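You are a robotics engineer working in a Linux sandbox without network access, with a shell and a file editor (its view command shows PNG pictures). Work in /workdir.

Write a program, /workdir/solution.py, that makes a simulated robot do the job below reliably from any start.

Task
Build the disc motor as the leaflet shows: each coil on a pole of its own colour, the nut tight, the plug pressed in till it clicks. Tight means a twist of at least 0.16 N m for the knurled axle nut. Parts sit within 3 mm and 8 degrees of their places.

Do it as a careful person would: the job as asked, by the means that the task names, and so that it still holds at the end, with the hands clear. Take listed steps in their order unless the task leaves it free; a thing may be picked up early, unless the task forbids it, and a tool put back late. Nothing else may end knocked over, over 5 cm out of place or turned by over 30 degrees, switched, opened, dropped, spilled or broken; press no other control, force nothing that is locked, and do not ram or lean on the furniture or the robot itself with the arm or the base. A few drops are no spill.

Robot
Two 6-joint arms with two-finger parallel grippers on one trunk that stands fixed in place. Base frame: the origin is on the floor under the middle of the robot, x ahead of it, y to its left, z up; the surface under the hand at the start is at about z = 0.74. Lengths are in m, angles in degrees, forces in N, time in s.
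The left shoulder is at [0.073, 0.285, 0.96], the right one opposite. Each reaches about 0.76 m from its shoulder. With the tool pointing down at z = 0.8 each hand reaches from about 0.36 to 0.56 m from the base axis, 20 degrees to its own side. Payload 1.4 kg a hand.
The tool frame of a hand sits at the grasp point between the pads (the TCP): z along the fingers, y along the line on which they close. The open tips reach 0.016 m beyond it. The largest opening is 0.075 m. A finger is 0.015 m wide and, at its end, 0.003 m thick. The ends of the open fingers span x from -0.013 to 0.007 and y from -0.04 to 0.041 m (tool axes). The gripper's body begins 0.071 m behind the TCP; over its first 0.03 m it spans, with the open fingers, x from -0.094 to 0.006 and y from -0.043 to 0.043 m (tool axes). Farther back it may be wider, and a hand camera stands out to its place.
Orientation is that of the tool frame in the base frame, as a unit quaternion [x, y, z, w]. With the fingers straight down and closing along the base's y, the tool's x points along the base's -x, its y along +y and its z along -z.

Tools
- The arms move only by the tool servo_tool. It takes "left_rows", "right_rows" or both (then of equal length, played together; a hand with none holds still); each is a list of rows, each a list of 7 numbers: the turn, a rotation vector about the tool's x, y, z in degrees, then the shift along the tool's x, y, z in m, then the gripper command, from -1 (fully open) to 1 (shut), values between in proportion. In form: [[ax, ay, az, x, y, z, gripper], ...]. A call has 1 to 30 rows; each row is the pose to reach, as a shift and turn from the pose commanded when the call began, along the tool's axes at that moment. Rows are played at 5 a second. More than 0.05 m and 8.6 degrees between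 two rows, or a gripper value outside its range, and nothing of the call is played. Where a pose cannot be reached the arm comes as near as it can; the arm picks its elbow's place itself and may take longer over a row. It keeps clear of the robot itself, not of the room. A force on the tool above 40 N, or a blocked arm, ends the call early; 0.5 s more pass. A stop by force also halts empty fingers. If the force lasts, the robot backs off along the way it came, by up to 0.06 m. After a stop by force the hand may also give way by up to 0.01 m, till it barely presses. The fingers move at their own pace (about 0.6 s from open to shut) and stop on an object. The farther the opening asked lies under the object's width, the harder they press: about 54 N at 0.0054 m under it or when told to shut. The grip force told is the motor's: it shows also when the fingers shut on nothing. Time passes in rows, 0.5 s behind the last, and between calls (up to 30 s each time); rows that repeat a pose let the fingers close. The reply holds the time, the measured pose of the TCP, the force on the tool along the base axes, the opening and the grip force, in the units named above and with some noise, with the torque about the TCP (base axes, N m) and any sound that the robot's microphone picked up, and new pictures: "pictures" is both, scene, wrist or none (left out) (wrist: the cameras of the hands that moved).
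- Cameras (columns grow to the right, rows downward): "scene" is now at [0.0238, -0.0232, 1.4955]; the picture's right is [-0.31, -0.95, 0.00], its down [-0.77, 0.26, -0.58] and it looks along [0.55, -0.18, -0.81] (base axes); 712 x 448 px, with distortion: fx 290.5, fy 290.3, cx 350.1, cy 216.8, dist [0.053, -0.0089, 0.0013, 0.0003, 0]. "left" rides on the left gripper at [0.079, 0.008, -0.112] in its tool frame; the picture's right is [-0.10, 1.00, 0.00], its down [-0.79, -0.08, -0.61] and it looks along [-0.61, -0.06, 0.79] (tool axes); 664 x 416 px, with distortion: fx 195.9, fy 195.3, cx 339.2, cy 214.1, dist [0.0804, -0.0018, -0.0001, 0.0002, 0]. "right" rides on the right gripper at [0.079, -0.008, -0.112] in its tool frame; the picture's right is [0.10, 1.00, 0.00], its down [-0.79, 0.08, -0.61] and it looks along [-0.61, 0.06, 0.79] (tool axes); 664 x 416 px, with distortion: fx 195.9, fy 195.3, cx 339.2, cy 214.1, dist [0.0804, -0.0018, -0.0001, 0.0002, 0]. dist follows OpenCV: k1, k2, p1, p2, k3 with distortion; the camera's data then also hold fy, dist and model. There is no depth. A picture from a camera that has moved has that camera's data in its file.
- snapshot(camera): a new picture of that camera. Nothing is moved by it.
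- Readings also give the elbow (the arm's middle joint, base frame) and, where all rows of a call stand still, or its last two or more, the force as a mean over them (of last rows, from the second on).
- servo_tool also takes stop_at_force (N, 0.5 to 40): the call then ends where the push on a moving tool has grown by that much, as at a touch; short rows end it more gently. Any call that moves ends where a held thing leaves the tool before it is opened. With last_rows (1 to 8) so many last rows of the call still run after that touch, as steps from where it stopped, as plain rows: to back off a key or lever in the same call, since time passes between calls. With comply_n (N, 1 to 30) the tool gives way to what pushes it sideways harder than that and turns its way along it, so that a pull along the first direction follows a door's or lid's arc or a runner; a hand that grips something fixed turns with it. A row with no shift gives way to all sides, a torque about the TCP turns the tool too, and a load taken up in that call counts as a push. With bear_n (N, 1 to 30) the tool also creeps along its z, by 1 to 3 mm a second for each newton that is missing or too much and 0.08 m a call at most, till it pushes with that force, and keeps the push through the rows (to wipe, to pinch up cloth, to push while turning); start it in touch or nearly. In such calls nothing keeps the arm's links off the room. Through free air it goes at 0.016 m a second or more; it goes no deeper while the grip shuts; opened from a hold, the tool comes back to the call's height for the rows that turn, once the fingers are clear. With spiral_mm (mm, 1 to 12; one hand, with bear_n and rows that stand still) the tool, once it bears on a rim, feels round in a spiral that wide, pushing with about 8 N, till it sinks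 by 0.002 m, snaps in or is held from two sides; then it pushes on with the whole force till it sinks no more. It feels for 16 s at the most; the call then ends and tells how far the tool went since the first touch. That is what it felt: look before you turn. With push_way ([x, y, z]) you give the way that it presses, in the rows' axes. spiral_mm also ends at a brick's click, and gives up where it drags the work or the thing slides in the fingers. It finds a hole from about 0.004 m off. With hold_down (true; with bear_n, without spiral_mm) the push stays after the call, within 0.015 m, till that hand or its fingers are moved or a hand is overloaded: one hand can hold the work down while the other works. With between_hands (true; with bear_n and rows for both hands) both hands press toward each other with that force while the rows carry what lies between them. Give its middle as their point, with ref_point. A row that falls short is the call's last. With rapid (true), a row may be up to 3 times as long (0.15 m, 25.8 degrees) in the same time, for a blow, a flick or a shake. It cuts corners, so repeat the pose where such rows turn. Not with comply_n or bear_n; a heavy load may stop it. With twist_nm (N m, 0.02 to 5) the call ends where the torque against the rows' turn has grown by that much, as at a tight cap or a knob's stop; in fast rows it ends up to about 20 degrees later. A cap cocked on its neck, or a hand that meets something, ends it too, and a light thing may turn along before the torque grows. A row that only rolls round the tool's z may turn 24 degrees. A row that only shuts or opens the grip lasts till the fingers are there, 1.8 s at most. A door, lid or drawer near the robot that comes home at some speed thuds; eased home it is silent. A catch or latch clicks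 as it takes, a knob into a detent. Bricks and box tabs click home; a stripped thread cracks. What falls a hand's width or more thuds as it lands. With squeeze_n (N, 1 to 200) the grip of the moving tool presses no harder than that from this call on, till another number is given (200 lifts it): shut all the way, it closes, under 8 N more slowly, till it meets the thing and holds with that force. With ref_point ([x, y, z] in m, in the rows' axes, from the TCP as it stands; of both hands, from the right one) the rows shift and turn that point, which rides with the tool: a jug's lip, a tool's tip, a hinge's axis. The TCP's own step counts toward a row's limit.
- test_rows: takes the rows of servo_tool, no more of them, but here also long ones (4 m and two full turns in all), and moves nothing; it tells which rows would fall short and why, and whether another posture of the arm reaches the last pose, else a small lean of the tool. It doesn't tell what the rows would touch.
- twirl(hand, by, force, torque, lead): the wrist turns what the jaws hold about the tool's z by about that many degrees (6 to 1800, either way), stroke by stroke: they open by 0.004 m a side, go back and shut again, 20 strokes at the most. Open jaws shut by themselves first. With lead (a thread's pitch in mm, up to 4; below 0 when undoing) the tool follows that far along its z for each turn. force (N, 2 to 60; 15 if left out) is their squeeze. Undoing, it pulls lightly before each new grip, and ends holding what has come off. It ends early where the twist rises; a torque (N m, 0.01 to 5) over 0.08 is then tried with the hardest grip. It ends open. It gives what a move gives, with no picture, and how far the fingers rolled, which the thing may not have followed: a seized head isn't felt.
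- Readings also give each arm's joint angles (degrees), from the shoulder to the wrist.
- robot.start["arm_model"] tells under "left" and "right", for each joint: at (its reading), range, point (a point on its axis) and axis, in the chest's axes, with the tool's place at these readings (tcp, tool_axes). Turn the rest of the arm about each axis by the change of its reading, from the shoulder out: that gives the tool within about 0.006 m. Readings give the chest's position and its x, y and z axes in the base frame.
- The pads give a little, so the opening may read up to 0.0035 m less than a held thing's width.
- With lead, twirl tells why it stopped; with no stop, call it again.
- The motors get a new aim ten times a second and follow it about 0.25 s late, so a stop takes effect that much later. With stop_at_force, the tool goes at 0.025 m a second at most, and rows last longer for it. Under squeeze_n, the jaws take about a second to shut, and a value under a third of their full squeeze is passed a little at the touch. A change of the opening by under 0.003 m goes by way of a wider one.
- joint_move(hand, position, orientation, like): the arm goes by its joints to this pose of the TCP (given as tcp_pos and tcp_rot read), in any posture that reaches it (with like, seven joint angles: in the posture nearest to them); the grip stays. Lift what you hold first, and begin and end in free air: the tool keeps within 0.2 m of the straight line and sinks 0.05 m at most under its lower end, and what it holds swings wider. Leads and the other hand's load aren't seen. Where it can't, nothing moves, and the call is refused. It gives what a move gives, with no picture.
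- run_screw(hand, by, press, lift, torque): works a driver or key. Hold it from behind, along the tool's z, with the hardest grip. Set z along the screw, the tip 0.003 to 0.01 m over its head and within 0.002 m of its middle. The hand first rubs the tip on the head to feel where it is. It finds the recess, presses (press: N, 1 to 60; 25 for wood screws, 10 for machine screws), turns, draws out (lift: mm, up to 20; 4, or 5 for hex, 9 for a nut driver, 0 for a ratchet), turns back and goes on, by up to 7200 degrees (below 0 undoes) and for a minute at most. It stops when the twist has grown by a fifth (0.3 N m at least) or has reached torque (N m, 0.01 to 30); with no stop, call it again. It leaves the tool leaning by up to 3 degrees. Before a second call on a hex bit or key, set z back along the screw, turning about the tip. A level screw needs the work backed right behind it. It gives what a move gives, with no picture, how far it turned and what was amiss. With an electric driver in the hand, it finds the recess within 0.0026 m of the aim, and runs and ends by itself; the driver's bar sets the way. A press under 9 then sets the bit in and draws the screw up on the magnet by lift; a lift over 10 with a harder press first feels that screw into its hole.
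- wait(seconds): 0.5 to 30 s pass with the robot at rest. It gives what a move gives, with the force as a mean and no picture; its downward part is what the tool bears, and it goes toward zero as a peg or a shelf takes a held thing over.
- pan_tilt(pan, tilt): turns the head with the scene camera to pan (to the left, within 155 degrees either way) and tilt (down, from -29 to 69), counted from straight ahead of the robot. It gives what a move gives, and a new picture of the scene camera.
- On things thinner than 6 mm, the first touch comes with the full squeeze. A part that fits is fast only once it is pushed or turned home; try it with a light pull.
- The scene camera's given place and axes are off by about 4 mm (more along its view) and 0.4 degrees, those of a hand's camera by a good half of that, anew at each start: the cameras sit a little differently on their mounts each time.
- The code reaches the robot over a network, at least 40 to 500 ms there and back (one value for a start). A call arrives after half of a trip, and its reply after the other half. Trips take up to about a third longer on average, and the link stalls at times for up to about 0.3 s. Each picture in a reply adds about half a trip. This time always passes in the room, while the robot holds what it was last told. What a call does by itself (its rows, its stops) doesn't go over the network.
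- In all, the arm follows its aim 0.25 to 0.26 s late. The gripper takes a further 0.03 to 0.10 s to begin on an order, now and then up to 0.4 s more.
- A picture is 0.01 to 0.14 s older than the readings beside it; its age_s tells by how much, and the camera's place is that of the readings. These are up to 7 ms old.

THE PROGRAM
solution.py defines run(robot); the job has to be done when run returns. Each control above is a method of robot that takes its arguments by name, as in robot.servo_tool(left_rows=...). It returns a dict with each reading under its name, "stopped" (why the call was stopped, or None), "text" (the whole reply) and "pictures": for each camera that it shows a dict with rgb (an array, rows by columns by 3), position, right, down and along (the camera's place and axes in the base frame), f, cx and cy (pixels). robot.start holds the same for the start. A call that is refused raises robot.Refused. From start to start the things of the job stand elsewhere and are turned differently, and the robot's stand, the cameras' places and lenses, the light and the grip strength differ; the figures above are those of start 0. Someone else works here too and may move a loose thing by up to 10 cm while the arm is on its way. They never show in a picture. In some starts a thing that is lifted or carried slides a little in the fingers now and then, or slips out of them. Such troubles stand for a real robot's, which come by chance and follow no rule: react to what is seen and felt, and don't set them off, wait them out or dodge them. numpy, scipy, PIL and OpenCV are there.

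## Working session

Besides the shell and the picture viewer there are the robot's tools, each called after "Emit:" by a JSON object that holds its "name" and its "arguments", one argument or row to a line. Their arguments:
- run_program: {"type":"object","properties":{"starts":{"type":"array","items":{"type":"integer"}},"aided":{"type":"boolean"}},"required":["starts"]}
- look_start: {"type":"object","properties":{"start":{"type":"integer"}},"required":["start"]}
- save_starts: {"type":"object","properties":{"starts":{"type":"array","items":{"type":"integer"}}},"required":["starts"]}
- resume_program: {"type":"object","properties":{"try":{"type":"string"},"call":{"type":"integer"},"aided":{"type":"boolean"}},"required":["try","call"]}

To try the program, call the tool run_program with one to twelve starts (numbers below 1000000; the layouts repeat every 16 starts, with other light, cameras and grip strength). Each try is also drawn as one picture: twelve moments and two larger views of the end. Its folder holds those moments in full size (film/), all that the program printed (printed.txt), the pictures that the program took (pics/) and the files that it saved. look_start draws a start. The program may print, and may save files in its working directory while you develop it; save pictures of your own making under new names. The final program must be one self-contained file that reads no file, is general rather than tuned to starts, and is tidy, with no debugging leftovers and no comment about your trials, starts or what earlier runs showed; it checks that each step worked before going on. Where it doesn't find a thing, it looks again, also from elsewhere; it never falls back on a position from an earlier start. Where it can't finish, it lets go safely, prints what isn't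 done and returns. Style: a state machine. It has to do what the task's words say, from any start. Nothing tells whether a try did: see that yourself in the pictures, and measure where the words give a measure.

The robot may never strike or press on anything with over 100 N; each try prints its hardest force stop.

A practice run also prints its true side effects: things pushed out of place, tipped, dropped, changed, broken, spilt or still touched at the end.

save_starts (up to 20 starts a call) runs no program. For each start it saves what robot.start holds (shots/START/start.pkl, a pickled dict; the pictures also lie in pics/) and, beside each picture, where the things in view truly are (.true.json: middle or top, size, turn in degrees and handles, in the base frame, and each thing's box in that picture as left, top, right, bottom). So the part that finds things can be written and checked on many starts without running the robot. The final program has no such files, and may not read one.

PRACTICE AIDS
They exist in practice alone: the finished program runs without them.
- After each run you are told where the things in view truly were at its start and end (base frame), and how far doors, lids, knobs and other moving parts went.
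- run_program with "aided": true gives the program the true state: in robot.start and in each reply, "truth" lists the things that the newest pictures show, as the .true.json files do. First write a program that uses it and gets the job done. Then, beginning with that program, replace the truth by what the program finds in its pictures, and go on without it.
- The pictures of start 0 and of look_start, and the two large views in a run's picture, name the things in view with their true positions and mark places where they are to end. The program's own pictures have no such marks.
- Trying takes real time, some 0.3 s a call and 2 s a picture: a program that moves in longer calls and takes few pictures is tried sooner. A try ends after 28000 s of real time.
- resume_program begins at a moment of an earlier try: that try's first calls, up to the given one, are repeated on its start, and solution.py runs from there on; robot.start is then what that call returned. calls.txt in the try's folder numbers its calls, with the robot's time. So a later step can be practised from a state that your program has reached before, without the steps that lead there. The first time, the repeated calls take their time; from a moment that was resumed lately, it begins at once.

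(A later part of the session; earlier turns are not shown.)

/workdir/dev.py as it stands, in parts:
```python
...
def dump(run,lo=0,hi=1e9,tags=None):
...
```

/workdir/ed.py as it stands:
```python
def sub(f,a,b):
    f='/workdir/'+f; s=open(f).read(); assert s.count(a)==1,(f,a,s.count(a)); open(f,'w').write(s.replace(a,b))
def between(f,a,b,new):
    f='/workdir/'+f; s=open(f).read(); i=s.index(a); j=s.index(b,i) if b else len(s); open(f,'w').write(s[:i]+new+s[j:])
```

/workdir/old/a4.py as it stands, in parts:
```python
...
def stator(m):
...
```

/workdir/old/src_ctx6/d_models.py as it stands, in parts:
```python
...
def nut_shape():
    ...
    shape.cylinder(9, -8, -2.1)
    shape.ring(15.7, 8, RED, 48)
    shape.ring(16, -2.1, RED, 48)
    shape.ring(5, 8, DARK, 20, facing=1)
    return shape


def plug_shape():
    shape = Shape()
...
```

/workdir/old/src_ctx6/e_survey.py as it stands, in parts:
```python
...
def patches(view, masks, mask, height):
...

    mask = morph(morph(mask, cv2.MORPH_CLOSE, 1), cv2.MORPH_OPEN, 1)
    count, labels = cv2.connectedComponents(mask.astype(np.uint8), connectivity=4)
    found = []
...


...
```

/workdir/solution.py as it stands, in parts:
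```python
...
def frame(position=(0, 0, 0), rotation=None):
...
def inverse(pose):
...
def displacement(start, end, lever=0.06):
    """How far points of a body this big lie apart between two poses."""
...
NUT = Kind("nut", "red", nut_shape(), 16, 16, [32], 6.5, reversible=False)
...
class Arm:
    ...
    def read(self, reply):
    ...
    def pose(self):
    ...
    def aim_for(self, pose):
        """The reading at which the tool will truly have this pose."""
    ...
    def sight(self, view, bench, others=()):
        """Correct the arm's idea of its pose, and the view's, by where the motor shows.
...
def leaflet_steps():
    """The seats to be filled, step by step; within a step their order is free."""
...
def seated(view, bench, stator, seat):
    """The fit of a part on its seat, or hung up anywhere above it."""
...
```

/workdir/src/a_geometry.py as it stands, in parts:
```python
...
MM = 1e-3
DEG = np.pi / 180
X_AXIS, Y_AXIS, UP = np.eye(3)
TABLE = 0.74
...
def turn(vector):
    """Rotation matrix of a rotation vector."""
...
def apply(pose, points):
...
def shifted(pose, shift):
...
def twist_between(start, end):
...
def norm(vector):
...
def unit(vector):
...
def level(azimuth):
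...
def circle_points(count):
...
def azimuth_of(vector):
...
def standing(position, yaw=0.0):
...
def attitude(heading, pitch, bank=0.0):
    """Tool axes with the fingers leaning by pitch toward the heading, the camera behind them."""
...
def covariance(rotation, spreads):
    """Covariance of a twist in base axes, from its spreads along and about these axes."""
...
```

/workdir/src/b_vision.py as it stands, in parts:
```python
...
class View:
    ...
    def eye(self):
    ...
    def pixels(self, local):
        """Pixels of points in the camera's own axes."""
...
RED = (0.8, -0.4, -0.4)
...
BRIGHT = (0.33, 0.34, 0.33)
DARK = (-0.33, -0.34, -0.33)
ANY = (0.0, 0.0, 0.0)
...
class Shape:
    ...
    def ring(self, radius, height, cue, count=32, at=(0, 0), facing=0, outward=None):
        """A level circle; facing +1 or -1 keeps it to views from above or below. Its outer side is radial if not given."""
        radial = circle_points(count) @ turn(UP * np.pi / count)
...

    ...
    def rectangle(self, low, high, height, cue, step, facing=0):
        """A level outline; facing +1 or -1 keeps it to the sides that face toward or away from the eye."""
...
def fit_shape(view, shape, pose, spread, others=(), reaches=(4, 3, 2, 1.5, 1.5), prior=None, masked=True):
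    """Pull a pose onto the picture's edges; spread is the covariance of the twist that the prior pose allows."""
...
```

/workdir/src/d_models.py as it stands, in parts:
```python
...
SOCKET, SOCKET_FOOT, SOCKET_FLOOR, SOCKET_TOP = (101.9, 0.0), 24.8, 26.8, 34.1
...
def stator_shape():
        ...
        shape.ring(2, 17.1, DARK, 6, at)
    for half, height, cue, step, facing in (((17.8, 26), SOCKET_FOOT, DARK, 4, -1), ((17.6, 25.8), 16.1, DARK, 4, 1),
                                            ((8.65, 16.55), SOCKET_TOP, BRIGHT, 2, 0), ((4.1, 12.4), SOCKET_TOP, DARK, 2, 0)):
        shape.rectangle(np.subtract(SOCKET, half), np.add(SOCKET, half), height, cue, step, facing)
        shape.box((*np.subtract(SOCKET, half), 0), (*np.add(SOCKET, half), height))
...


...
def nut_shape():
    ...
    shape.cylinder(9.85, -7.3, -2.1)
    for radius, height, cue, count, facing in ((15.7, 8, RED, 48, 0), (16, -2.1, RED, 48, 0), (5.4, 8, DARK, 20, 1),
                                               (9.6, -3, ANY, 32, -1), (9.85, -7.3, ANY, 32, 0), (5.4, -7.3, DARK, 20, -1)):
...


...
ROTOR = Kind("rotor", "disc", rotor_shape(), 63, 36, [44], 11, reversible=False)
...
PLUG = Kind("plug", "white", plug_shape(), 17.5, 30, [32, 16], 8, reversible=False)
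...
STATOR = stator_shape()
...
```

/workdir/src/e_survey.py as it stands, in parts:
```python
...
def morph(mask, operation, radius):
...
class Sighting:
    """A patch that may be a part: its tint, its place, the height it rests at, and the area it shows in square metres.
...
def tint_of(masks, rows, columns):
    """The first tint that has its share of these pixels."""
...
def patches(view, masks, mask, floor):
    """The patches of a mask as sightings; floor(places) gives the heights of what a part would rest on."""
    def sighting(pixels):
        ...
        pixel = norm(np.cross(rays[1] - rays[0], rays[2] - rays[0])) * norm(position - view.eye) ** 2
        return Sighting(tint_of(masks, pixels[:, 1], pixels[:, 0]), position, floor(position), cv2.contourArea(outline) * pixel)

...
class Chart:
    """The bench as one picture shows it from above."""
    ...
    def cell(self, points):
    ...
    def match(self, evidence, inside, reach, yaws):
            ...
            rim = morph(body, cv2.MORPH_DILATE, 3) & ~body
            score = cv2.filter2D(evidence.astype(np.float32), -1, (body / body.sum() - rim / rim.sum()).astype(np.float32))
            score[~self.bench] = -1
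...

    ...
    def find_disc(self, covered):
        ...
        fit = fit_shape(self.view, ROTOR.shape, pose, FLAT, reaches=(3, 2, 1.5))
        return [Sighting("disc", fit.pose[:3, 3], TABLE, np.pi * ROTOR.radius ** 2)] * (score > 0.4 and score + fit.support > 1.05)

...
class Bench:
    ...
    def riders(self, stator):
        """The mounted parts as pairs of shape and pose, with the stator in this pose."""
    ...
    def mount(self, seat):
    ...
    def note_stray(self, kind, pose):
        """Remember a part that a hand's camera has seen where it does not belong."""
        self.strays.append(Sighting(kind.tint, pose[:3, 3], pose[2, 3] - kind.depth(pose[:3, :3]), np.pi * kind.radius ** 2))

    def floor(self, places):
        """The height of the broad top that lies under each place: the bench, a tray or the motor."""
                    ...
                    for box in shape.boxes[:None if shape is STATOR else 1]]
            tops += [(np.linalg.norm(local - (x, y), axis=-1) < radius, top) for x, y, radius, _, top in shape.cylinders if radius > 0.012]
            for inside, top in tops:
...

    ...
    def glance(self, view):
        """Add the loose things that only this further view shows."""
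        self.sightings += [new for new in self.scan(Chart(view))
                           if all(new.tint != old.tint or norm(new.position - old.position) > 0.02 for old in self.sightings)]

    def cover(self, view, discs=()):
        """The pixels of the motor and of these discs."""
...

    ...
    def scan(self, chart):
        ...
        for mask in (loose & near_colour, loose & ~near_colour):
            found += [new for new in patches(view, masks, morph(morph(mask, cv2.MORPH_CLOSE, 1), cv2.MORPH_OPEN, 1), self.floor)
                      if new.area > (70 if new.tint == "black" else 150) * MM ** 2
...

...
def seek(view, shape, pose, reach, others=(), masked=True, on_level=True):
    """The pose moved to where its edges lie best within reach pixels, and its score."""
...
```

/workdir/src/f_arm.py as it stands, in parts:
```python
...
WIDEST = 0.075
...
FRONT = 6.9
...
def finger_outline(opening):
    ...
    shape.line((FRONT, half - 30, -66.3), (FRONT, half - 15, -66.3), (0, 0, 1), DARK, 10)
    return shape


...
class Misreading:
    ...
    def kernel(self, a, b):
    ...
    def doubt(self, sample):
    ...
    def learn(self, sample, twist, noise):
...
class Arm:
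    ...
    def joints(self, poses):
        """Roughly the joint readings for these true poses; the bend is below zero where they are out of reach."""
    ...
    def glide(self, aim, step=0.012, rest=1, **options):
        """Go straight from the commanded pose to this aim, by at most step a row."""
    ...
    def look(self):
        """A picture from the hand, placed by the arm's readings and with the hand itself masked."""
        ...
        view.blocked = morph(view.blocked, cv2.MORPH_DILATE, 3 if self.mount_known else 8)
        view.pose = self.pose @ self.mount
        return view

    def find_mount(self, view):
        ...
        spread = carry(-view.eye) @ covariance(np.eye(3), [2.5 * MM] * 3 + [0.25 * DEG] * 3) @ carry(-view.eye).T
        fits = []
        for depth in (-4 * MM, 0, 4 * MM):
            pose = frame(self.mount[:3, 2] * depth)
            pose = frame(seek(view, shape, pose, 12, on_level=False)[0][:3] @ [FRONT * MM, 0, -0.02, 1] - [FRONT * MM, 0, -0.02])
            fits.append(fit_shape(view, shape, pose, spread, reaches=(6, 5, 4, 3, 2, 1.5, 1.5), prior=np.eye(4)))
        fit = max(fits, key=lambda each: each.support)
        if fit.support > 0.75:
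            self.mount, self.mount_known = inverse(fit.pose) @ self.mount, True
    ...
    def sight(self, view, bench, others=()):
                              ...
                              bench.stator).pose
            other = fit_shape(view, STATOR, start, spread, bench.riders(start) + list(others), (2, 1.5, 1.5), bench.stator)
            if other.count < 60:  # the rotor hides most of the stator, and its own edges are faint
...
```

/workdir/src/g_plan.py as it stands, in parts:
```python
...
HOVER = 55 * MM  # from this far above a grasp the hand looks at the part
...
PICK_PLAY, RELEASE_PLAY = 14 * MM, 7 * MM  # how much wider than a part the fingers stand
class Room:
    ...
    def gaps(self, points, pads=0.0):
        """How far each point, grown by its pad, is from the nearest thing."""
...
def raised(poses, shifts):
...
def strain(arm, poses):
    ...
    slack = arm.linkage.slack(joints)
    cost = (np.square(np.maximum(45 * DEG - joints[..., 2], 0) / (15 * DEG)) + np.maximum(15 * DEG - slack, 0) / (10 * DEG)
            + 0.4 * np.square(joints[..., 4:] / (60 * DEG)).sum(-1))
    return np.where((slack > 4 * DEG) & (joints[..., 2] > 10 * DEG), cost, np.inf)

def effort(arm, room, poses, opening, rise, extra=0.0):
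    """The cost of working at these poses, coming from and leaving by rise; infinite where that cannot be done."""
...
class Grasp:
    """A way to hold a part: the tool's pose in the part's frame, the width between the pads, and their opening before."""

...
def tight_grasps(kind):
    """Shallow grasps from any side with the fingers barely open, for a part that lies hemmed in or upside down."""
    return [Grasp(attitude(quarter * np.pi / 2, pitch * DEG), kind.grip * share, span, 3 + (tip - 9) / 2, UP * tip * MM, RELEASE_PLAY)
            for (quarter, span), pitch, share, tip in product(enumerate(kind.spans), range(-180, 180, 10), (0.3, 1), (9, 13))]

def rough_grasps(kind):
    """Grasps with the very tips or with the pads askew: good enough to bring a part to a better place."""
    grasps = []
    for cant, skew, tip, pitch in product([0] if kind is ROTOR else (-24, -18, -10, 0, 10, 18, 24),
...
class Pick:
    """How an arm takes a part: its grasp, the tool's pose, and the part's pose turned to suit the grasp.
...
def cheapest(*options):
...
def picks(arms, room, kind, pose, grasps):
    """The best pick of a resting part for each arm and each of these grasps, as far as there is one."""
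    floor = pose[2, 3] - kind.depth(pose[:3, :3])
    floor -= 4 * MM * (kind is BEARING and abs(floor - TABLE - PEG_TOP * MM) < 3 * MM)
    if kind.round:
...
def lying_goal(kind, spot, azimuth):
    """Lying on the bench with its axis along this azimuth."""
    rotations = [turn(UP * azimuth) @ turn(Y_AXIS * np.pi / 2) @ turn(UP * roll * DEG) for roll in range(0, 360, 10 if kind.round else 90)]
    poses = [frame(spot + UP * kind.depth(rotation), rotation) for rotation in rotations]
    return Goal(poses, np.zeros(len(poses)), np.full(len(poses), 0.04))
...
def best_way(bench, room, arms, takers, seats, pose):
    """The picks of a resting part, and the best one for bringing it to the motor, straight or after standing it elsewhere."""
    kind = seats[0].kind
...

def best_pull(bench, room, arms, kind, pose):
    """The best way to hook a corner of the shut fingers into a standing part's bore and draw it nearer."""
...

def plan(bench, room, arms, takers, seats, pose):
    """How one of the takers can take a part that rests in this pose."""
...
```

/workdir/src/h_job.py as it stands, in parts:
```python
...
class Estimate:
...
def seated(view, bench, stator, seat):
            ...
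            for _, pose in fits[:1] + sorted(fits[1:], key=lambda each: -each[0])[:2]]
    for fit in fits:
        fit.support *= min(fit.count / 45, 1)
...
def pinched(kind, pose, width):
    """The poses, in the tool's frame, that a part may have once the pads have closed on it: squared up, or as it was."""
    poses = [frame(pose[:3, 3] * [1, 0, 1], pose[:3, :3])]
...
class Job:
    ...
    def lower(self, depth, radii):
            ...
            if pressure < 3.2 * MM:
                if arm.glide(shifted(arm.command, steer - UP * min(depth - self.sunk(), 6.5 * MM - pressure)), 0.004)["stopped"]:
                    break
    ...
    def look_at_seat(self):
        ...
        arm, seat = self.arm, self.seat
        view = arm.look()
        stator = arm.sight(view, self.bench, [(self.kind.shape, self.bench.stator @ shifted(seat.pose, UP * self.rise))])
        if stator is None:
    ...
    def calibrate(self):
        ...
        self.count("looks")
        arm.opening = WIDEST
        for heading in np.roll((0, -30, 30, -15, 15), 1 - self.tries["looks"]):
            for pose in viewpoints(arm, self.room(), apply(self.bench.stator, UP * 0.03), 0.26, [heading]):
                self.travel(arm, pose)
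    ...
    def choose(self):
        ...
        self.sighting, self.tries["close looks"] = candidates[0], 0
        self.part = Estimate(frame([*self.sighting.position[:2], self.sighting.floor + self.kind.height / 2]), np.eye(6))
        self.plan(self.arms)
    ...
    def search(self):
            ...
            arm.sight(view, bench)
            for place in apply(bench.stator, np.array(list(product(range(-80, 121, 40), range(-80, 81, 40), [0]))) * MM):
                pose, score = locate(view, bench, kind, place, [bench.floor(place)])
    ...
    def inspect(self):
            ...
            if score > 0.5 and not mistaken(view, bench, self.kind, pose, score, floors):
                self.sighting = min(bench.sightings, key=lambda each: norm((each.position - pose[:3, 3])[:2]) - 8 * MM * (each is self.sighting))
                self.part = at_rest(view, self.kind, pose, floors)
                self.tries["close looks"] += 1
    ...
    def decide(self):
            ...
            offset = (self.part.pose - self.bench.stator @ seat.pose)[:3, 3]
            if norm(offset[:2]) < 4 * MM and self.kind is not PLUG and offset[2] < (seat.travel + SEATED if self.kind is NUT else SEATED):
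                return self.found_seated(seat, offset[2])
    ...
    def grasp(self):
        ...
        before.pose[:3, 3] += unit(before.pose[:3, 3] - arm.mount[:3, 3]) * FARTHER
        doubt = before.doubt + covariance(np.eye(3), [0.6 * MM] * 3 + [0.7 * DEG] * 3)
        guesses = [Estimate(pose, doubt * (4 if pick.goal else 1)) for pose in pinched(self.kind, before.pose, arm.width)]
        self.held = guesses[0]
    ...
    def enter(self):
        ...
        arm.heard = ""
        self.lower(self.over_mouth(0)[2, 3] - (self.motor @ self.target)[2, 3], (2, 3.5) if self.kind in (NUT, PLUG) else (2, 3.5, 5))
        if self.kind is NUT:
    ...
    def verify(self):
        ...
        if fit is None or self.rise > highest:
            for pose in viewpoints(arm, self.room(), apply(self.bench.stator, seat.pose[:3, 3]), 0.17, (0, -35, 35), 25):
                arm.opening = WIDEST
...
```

```bash
cd /workdir && cat > t_sp.py <<'E'
from t_stray import *
seat=leaflet_steps()[4][0];out={'spacer':[],'bearing':[]}
for r in sorted(glob.glob('runs/020_*')+glob.glob('runs/019_*')+glob.glob('runs/018_*')+glob.glob('runs/017_*')):
    r=r[5:]
    A=dump(r,0,600,('seated',))
    for k in [k for k in A if k['held'][0]=='spacer'][:4]+[k for k in A if k['held'][0]=='bearing'][:1]:
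        out[k['held'][0]].append(int(darkens_shaft(k['view'],k['stator'],seat)))
print(out)
for r,n,ns in (('020_start13',463,(488,500,549,555,561,610)),('020_start2',None,(457,469,513,531,597))):
    fs=sorted(int(f.split('_')[-2]) for f in glob.glob(f'runs/{r}/state_*_survey.pkl'))
    for k in dump(r,min(ns),max(ns),('sight',)):
        if k['n'] in ns:
            J=state(r,max(f for f in fs if f<k['n']));a=[a for a in J.arms if a.hand=='right'][0] if r[-2:]=='13' else J.arm
            tool=k['view'].pose@inverse(a.mount);a.reading=a.aim_for(tool)
            st=a.sight(k['view'],J.bench,[(NUT.shape,J.bench.stator@frame((0,0,.108)))])
            if st is None: print(r,k['n'],None);continue
            f=seated(k['view'],J.bench,st,leaflet_steps()[8][0])
            print(r,k['n'],'%.1f'%(displacement(st,J.bench.stator)*1e3),'%.2f'%f.support,(inverse(st)@f.pose)[:3,3]*1e3-[0,0,104])
E
python t_sp.py; ./mk final; python - <<'E'
import re,collections
s=open('/workdir/solution.py').read()
for i,l in enumerate(s.splitlines(),1):
    if len(l)>120: print(i,len(l),l.strip()[:70])
c=collections.Counter(re.findall(r'[A-Za-z_]\w*',s))
print([w for w in set(re.findall(r'(?:def|class) (\w+)',s)+re.findall(r'^([A-Z_]+)\b',s,re.M)+re.findall(r'self\.(\w+)',s)+re.findall(r'import (\w+)',s)) if c[w]==1])
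E
```

```text
{'spacer': [1, 1, 1, 1, 1, 1, 1, 1, 1, 1, 0, 1, 1, 1, 1, 1, 1, 1, 0, 1, 1, 1, 1, 1, 1], 'bearing': [0, 0, 0, 0, 0, 0, 0, 0, 0, 0, 0, 0, 0, 0, 0, 0, 0, 0, 0]}
020_start13 488 0.1 0.54 [ 0.11 -1.47  9.42]
020_start13 500 0.1 0.51 [ 0.19 -1.21  7.93]
020_start13 549 0.1 0.49 [ 0.07 -1.01  2.49]
020_start13 555 0.1 0.48 [ 0.11 -0.86  2.34]
020_start13 561 0.2 0.49 [ 0.06 -1.12  2.6 ]
020_start13 610 0.1 0.44 [ 0.14 -0.91  1.94]
020_start2 457 0.2 0.75 [-0.31 -0.68  6.5 ]
020_start2 469 0.2 0.69 [-0.37 -0.58  4.99]
020_start2 513 0.1 0.68 [-0.32 -0.51  0.38]
020_start2 531 0.1 0.72 [-0.22 -0.45  0.63]
020_start2 597 0.1 0.72 [-0.16 -0.24  0.66]
2454 solution.py
208 123 """A level circle; facing +1 or -1 keeps it to views from above or bel
479 126 ((8.65, 16.55), SOCKET_TOP, BRIGHT, 2, 0), ((4.1, 12.4), SOCKET_TOP, D
556 124 (9.6, -3, ANY, 32, -1), (9.85, -7.3, ANY, 32, 0), (5.4, -7.3, DARK, 20
715 128 return Sighting(tint_of(masks, pixels[:, 1], pixels[:, 0]), position, 
790 123 score = cv2.filter2D(evidence.astype(np.float32), -1, (body / body.sum
814 122 pose = middle @ standing((0, 0, 0), yaw) @ frame(-(STATOR.boxes[0, :3]
835 131 return [Sighting("disc", fit.pose[:3, 3], TABLE, np.pi * ROTOR.radius 
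887 125 self.strays.append(Sighting(kind.tint, pose[:3, 3], pose[2, 3] - kind.
896 139 tops += [(np.linalg.norm(local - (x, y), axis=-1) < radius, top) for x
943 126 if all(new.tint != old.tint or norm(new.position - old.position) > 0.0
991 128 found += [new for new in patches(view, masks, morph(morph(mask, cv2.MO
1362 129 pose = frame(seek(view, shape, pose, 12, on_level=False)[0][:3] @ [FRO
1389 123 other = fit_shape(view, STATOR, start, spread, bench.riders(start) + l
1402 125 noise = np.linalg.inv(fit.information + np.diag([1e2] * 6)) + covarian
1404 130 self.misreading.learn(sample, twist_between(self.reading, bench.stator
1484 123 cost = (np.square(np.maximum(45 * DEG - joints[..., 2], 0) / (15 * DEG
1504 122 """A way to hold a part: the tool's pose in the part's frame, the widt
1523 134 return [Grasp(attitude(quarter * np.pi / 2, pitch * DEG), kind.grip * 
1524 126 for (quarter, span), pitch, share, tip in product(enumerate(kind.spans
1628 139 rotations = [turn(UP * azimuth) @ turn(Y_AXIS * np.pi / 2) @ turn(UP *
1688 126 """The picks of a resting part, and the best one for bringing it to th
1724 125 free = (room.gaps(rims).min(1) > min(room.gaps(rim).min(), 0)) & bench
1730 125 rotations = np.array([turn(UP * (outward + heading * DEG)) @ turn(X_AX
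1731 128 for heading, cant, pitch in product(range(-60, 61, 6), range(-60, 61, 
1732 121 corners = np.outer(rotations[:, 2, 0] / np.hypot(*rotations[:, 2, :2].
1733 122 tools = np.array([frame(touch - rotation @ corner, rotation) for rotat
1736 122 best = cheapest(best, Pick(cost.min(), arm, Grasp(np.eye(3), 0, 0, 0),
1896 132 fits = [fit_shape(view, seat.kind.shape, pose, [0.5 * MM, 0.5 * MM, 3 
1904 121 """The poses, in the tool's frame, that a part may have once the pads 
2047 129 if arm.glide(shifted(arm.command, steer - UP * min(depth - self.sunk()
2101 121 stator = arm.sight(view, self.bench, [(self.kind.shape, self.bench.sta
2172 121 self.part = Estimate(frame([*self.sighting.position[:2], self.sighting
2192 121 for place in apply(bench.stator, np.array(list(product(range(-80, 121,
2220 145 self.sighting = min(bench.sightings, key=lambda each: norm((each.posit
2232 138 if norm(offset[:2]) < 4 * MM and self.kind is not PLUG and offset[2] <
2275 122 guesses = [Estimate(pose, doubt * (4 if pick.goal else 1)) for pose in
2338 134 self.lower(self.over_mouth(0)[2, 3] - (self.motor @ self.target)[2, 3]
2416 121 for pose in viewpoints(arm, self.room(), apply(self.bench.stator, seat
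['__len__', 'numpy']
```

```bash
cd /workdir && cp -r src old/src_020 && python - <<'E'
from ed import *
B,D,S,F,G,H=['src/'+n+'.py' for n in 'b_vision d_models e_survey f_arm g_plan h_job'.split()]
sub(B,'''"""A level circle; facing +1 or -1 keeps it to views from above or below. Its outer side is radial if not given."""''','''"""A level circle; facing +1 or -1 keeps it to views from above or below. Outward is radial unless given."""''')
between(D,'    for half, height, cue, step, facing in (((17.8','        shape.rectangle(np.subtract(SOCKET','''    socket = (((17.8, 26), SOCKET_FOOT, DARK, 4, -1), ((17.6, 25.8), 16.1, DARK, 4, 1),
              ((8.65, 16.55), SOCKET_TOP, BRIGHT, 2, 0), ((4.1, 12.4), SOCKET_TOP, DARK, 2, 0))
    for half, height, cue, step, facing in socket:
''')
between(D,'    for radius, height, cue, count, facing in ((15.7, 8','    return shape','''    shape.ring(15.7, 8, RED, 48)
    shape.ring(16, -2.1, RED, 48)
    shape.ring(5.4, 8, DARK, 20, facing=1)
    shape.ring(9.6, -3, ANY, 32, facing=-1)
    shape.ring(9.85, -7.3, ANY, 32)
    shape.ring(5.4, -7.3, DARK, 20, facing=-1)
''')
sub(S,'''        return Sighting(tint_of(masks, pixels[:, 1], pixels[:, 0]), position, floor(position), cv2.contourArea(outline) * pixel)''','''        tint = tint_of(masks, pixels[:, 1], pixels[:, 0])
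        return Sighting(tint, position, floor(position), cv2.contourArea(outline) * pixel)''')
sub(S,'''            score = cv2.filter2D(evidence.astype(np.float32), -1, (body / body.sum() - rim / rim.sum()).astype(np.float32))''','''            kernel = body / body.sum() - rim / rim.sum()
            score = cv2.filter2D(evidence.astype(np.float32), -1, kernel.astype(np.float32))''')
sub(S,'''        fits = []
        for yaw in np.arange(4) * np.pi / 2:
            pose = middle @ standing((0, 0, 0), yaw) @ frame(-(STATOR.boxes[0, :3] + STATOR.boxes[0, 3:]) / 2 * [1, 1, 0])''','''        fits, to_axle = [], frame(-(STATOR.boxes[0, :3] + STATOR.boxes[0, 3:]) / 2 * [1, 1, 0])
        for yaw in np.arange(4) * np.pi / 2:
            pose = middle @ standing((0, 0, 0), yaw) @ to_axle''')
sub(S,'''        return [Sighting("disc", fit.pose[:3, 3], TABLE, np.pi * ROTOR.radius ** 2)] * (score > 0.4 and score + fit.support > 1.05)''','''        if score > 0.4 and score + fit.support > 1.05:
            return [Sighting("disc", fit.pose[:3, 3], TABLE, np.pi * ROTOR.radius ** 2)]
        return []''')
sub(S,'''        self.strays.append(Sighting(kind.tint, pose[:3, 3], pose[2, 3] - kind.depth(pose[:3, :3]), np.pi * kind.radius ** 2))''','''        floor = pose[2, 3] - kind.depth(pose[:3, :3])
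        self.strays.append(Sighting(kind.tint, pose[:3, 3], floor, np.pi * kind.radius ** 2))''')
sub(S,'''            tops += [(np.linalg.norm(local - (x, y), axis=-1) < radius, top) for x, y, radius, _, top in shape.cylinders if radius > 0.012]''','''            tops += [(np.linalg.norm(local - (x, y), axis=-1) < radius, top)
                     for x, y, radius, _, top in shape.cylinders if radius > 0.012]''')
between(S,'        self.sightings += [new for new in self.scan(Chart(view))','    def cover(','''        self.sightings += [new for new in self.scan(Chart(view)) if all(
            new.tint != old.tint or norm(new.position - old.position) > 0.02 for old in self.sightings)]

''')
sub(S,'''            found += [new for new in patches(view, masks, morph(morph(mask, cv2.MORPH_CLOSE, 1), cv2.MORPH_OPEN, 1), self.floor)''','''            mask = morph(morph(mask, cv2.MORPH_CLOSE, 1), cv2.MORPH_OPEN, 1)
            found += [new for new in patches(view, masks, mask, self.floor)''')
between(F,'        fits = []\n        for depth in','        fit = max(fits, key=lambda each: each.support)\n        if fit.support > 0.75','''        fits, middle = [], np.array([FRONT * MM, 0, -0.02])
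        for depth in (-4 * MM, 0, 4 * MM):
            pose, _ = seek(view, shape, frame(self.mount[:3, 2] * depth), 12, on_level=False)
            pose = frame(apply(pose, middle) - middle)
            fits.append(fit_shape(view, shape, pose, spread, reaches=(6, 5, 4, 3, 2, 1.5, 1.5), prior=np.eye(4)))
''')
sub(F,'''            other = fit_shape(view, STATOR, start, spread, bench.riders(start) + list(others), (2, 1.5, 1.5), bench.stator)''','''            in_front = bench.riders(start) + list(others)
            other = fit_shape(view, STATOR, start, spread, in_front, (2, 1.5, 1.5), bench.stator)''')
between(F,'        noise = np.linalg.inv(fit.information + np.diag([1e2] * 6))','        view.pose = self.pose @ self.mount\n        return self.pose @ inverse','''        noise = np.linalg.inv(fit.information + 100 * np.eye(6)) + np.diag(np.repeat([0.3 * MM, 0.1 * DEG], 3) ** 2)
        error, back = twist_between(self.reading, bench.stator @ inverse(fit.pose) @ pose), np.linalg.inv(onto)
        self.misreading.learn(sample, error, back @ noise @ back.T)
''')
sub(G,'''    cost = (np.square(np.maximum(45 * DEG - joints[..., 2], 0) / (15 * DEG)) + np.maximum(15 * DEG - slack, 0) / (10 * DEG)
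            + 0.4''','''    cost = (np.square(np.maximum(45 * DEG - joints[..., 2], 0) / (15 * DEG))
            + np.maximum(15 * DEG - slack, 0) / (10 * DEG)
            + 0.4''')
sub(G,'''"""A way to hold a part: the tool's pose in the part's frame, the width between the pads, and their opening before."""''','''"""A way to hold a part: the tool's pose in the part's frame, the width between the pads, their opening before."""''')
between(G,'    return [Grasp(attitude(quarter * np.pi / 2, pitch * DEG), kind.grip * share','\n\ndef rough_grasps','''    choices = product(enumerate(kind.spans), range(-180, 180, 10), (0.3, 1), (9, 13))
    return [Grasp(attitude(quarter * np.pi / 2, pitch * DEG), kind.grip * share, span, 3 + (tip - 9) / 2,
                  UP * tip * MM, RELEASE_PLAY) for (quarter, span), pitch, share, tip in choices]
''')
sub(G,'''    rotations = [turn(UP * azimuth) @ turn(Y_AXIS * np.pi / 2) @ turn(UP * roll * DEG) for roll in range(0, 360, 10 if kind.round else 90)]''','''    rotations = [turn(UP * azimuth) @ turn(Y_AXIS * np.pi / 2) @ turn(UP * roll * DEG)
                 for roll in range(0, 360, 10 if kind.round else 90)]''')
sub(G,'''"""The picks of a resting part, and the best one for bringing it to the motor, straight or after standing it elsewhere."""''','''"""The picks of a resting part, and the best one for bringing it to the motor, straight or by way of the bench."""''')
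between(G,'def best_pull(','def plan(','''def longest_pull(bench, room, kind, middle, outward):
    """The shift along the bench that takes a standing part farthest against this azimuth without meeting anything."""
    lengths, pulls = np.arange(1, 19) * 5 * MM, []
    rim = middle + circle_points(36) * (kind.radius + 4 * MM) + UP * (5 * MM - kind.height / 2)
    for aside in np.arange(-60, 61, 10) * DEG:
        rims = rim - level(outward + aside) * lengths[:, None, None]
        free = room.gaps(rims).min(1) > min(room.gaps(rim).min(), 0)
        free &= bench.chart.bench[bench.chart.cell(rims)].all(1)
        pulls.append(-level(outward + aside) * lengths[np.cumprod(free) > 0].max(initial=0))
    return min(pulls, key=lambda each: each @ level(outward))


def hooking_poses(touch, outward):
    """Poses of the tool, about this azimuth, at which the lowest corner of the shut fingers is at the touch."""
    poses = []
    for heading, cant, pitch in product(range(-60, 61, 6), range(-60, 61, 15), range(10, 76, 3)):
        rotation = turn(UP * (outward + heading * DEG)) @ turn(X_AXIS * cant * DEG) @ attitude(0, pitch * DEG)
        corner = np.array([-FRONT * unit(rotation[2, :2])[0], 0, 15]) * MM
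        poses.append(frame(touch - rotation @ corner, rotation))
    return np.array(poses)


def best_pull(bench, room, arms, kind, pose):
    """The best way to hook the shut fingers into a standing part's bore and draw it nearer."""
    best, middle = Pick(), pose[:3, 3]
    for arm in arms:
        outward = azimuth_of(middle - arm.linkage.base)
        pull = longest_pull(bench, room, kind, middle, outward)
        gain = -pull @ level(outward)
        if gain > 8 * MM:
            touch = middle + unit(pull) * (5 * MM if kind is ROTOR else -2 * MM) + UP * (kind.height / 2 - 3 * MM)
            tools = hooking_poses(touch, outward)
            cost = np.maximum(*[effort(arm, room, raised(tools, shift), 0, UP * HOVER) for shift in (0, pull)])
            cost += np.arccos(-tools[:, 2, 2]) / (4 * DEG) + 0.3 / gain
            shut = Grasp(np.eye(3), 0, 0, 0)
            best = cheapest(best, Pick(cost.min(), arm, shut, tools[cost.argmin()], pose, pull=pull))
    return best


''')
between(H,'    fits = [fit_shape(view, seat.kind.shape, pose, [0.5 * MM','    for fit in fits:','''    spread = [0.5 * MM, 0.5 * MM, 3 * MM, 1.5 * DEG, 1.5 * DEG, 2 * DEG]
    fits = [fit_shape(view, seat.kind.shape, pose, spread, others, (3, 2, 1.5))
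            for _, pose in fits[:1] + sorted(fits[1:], key=lambda each: -each[0])[:2]]
''')
sub(H,'''"""The poses, in the tool's frame, that a part may have once the pads have closed on it: squared up, or as it was."""''','''"""The poses in the tool's frame that a part may have once the pads have closed: squared up, or as it was."""''')
sub(H,'''                if arm.glide(shifted(arm.command, steer - UP * min(depth - self.sunk(), 6.5 * MM - pressure)), 0.004)["stopped"]:''','''                down = min(depth - self.sunk(), 6.5 * MM - pressure)
                if arm.glide(shifted(arm.command, steer - UP * down), 0.004)["stopped"]:''')
sub(H,'''        view = arm.look()
        stator = arm.sight(view, self.bench, [(self.kind.shape, self.bench.stator @ shifted(seat.pose, UP * self.rise))])''','''        view, expected = arm.look(), self.bench.stator @ shifted(seat.pose, UP * self.rise)
        stator = arm.sight(view, self.bench, [(self.kind.shape, expected)])''')
sub(H,'''        self.part = Estimate(frame([*self.sighting.position[:2], self.sighting.floor + self.kind.height / 2]), np.eye(6))''','''        middle = [*self.sighting.position[:2], self.sighting.floor + self.kind.height / 2]
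        self.part = Estimate(frame(middle), np.eye(6))''')
sub(H,'''        arm.opening = WIDEST
        for pose in viewpoints(arm, self.room(), apply(bench.stator, UP * 0.03), 0.2, (-35, 35)):''','''        arm.opening = WIDEST
        grid = np.array(list(product(range(-80, 121, 40), range(-80, 81, 40), [0]))) * MM
        for pose in viewpoints(arm, self.room(), apply(bench.stator, UP * 0.03), 0.2, (-35, 35)):''')
sub(H,'apply(bench.stator, np.array(list(product(range(-80, 121, 40), range(-80, 81, 40), [0]))) * MM):','apply(bench.stator, grid):')
sub(H,'''                self.sighting = min(bench.sightings, key=lambda each: norm((each.position - pose[:3, 3])[:2]) - 8 * MM * (each is self.sighting))''','''                self.sighting = min(bench.sightings, key=lambda each: norm((each.position - pose[:3, 3])[:2])
                                    - 8 * MM * (each is self.sighting))''')
sub(H,'''            if norm(offset[:2]) < 4 * MM and self.kind is not PLUG and offset[2] < (seat.travel + SEATED if self.kind is NUT else SEATED):''','''            highest = SEATED + (seat.travel if self.kind is NUT else 0)
            if self.kind is not PLUG and norm(offset[:2]) < 4 * MM and offset[2] < highest:''')
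sub(H,'''        doubt = before.doubt + covariance(np.eye(3), [0.6 * MM] * 3 + [0.7 * DEG] * 3)
        guesses = [Estimate(pose, doubt * (4 if pick.goal else 1)) for pose in pinched(self.kind, before.pose, arm.width)]''','''        doubt = (before.doubt + covariance(np.eye(3), [0.6 * MM] * 3 + [0.7 * DEG] * 3)) * (4 if pick.goal else 1)
        guesses = [Estimate(pose, doubt.copy()) for pose in pinched(self.kind, before.pose, arm.width)]''')
sub(H,'''        self.lower(self.over_mouth(0)[2, 3] - (self.motor @ self.target)[2, 3], (2, 3.5) if self.kind in (NUT, PLUG) else (2, 3.5, 5))''','''        depth = self.over_mouth(0)[2, 3] - (self.motor @ self.target)[2, 3]
        self.lower(depth, (2, 3.5) if self.kind in (NUT, PLUG) else (2, 3.5, 5))''')
sub(H,'''            for pose in viewpoints(arm, self.room(), apply(self.bench.stator, seat.pose[:3, 3]), 0.17, (0, -35, 35), 25):''','''            place = apply(self.bench.stator, seat.pose[:3, 3])
            for pose in viewpoints(arm, self.room(), place, 0.17, (0, -35, 35), 25):''')
E
./mk final; awk 'length>120{print FILENAME":"FNR": "$0}' src/*.py; cat t_far3.py | head -30
```

```text
2491 solution.py
from t_far import *
for k,step,yaw in((13,2,0),(7,6,0),(8,6,0),(7,9,0),(7,9,.8),(7,9,1.6),(8,9,0),(8,9,.8),(8,9,2.4)):
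    b,arms,seats,kind,s,pose=far(k,step,yaw);room=Room(b,s);t=time.time()
    if step==9: pose[:3,3]+=unit((pose[:3,3]-arms[1].linkage.base)*[1,1,0])*.02
    p=plan(b,room,arms,arms,seats,pose)
    print(k,kind.name,p.arm and p.arm.hand,'%.1f'%p.cost,'%.1fs'%(time.time()-t),p.arm and (p.arm.joints(p.tool)/DEG,'cant %.0f'%(np.arcsin(p.tool[2,1])/DEG),apply(inverse(p.tool),pose[:3,3])/MM,p.grasp.span,p.pull,p.goal and p.goal.poses[0][:3,3]))
```

```bash
cd /workdir && python t_far3.py 2>&1 | cut -c1-200; ./mk '{"budget":1100,"part_budget":260}'
```

```text
13 blue coil right 19.9 3.2s (array([ 24.06,  80.34,  28.77,  14.4 ,  11.11, -64.54]), 'cant -45', array([ 8.58,  7.15, 18.2 ]), 0, array([-0.07, -0.06, -0.  ]), None)
7 rotor right 21.5 1.7s (array([ 9.78, 82.86, 30.78,  0.97, -5.26, 74.51]), 'cant 60', array([  6.34, -10.83,  25.72]), 0, array([-0.09, -0.02, -0.  ]), None)
8 rotor right 21.1 1.8s (array([ 15.48,  81.76,  32.48,   1.15,   1.53, -74.17]), 'cant -60', array([ 5.62, 10.83, 25.93]), 0, array([-0.09, -0.02, -0.  ]), None)
7 plug right 12.1 1.9s (array([ -7.42,  81.98,  21.2 ,  21.91,  18.65, -12.66]), 'cant 0', array([ 6.71,  0.  , 16.36]), np.float64(0.03505073116289052), None, array([0.36, 0.  , 0.76]))
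7 plug right 13.9 2.0s (array([ -7.58,  82.47,  20.15,  22.67,  19.47, -13.27]), 'cant 0', array([ 6.71,  0.  , 16.36]), np.float64(0.03571281292110204), None, array([0.36, 0.  , 0.76]))
7 plug right 12.5 2.0s (array([-4.6 , 79.84, 23.45, 22.87,  5.07, -3.69]), 'cant 0', array([ 6.47,  0.  , 19.7 ]), np.float64(0.016), None, array([0.36, 0.  , 0.76]))
8 plug right 18.6 1.9s (array([  4.38,  84.44,  16.44,  25.31, -13.16,  39.26]), 'cant 24', array([ 3.98, -1.93, 15.22]), np.float64(0.03567580284678125), None, array([0.36, 0.  , 0.76]))
8 plug right 17.9 1.5s (array([  4.23,  84.14,  16.69,  25.22, -12.36,  38.67]), 'cant 24', array([ 5.09, -2.92, 16.12]), np.float64(0.024735374055639078), None, array([0.36, 0.  , 0.76]))
8 plug right 18.2 1.8s (array([  3.08,  81.9 ,  21.02,  22.69,   9.14, -36.3 ]), 'cant -24', array([ 5.09,  2.92, 19.12]), np.float64(0.024735374055639074), None, array([0.36, 0.  , 0.76]))
2570 solution.py
```

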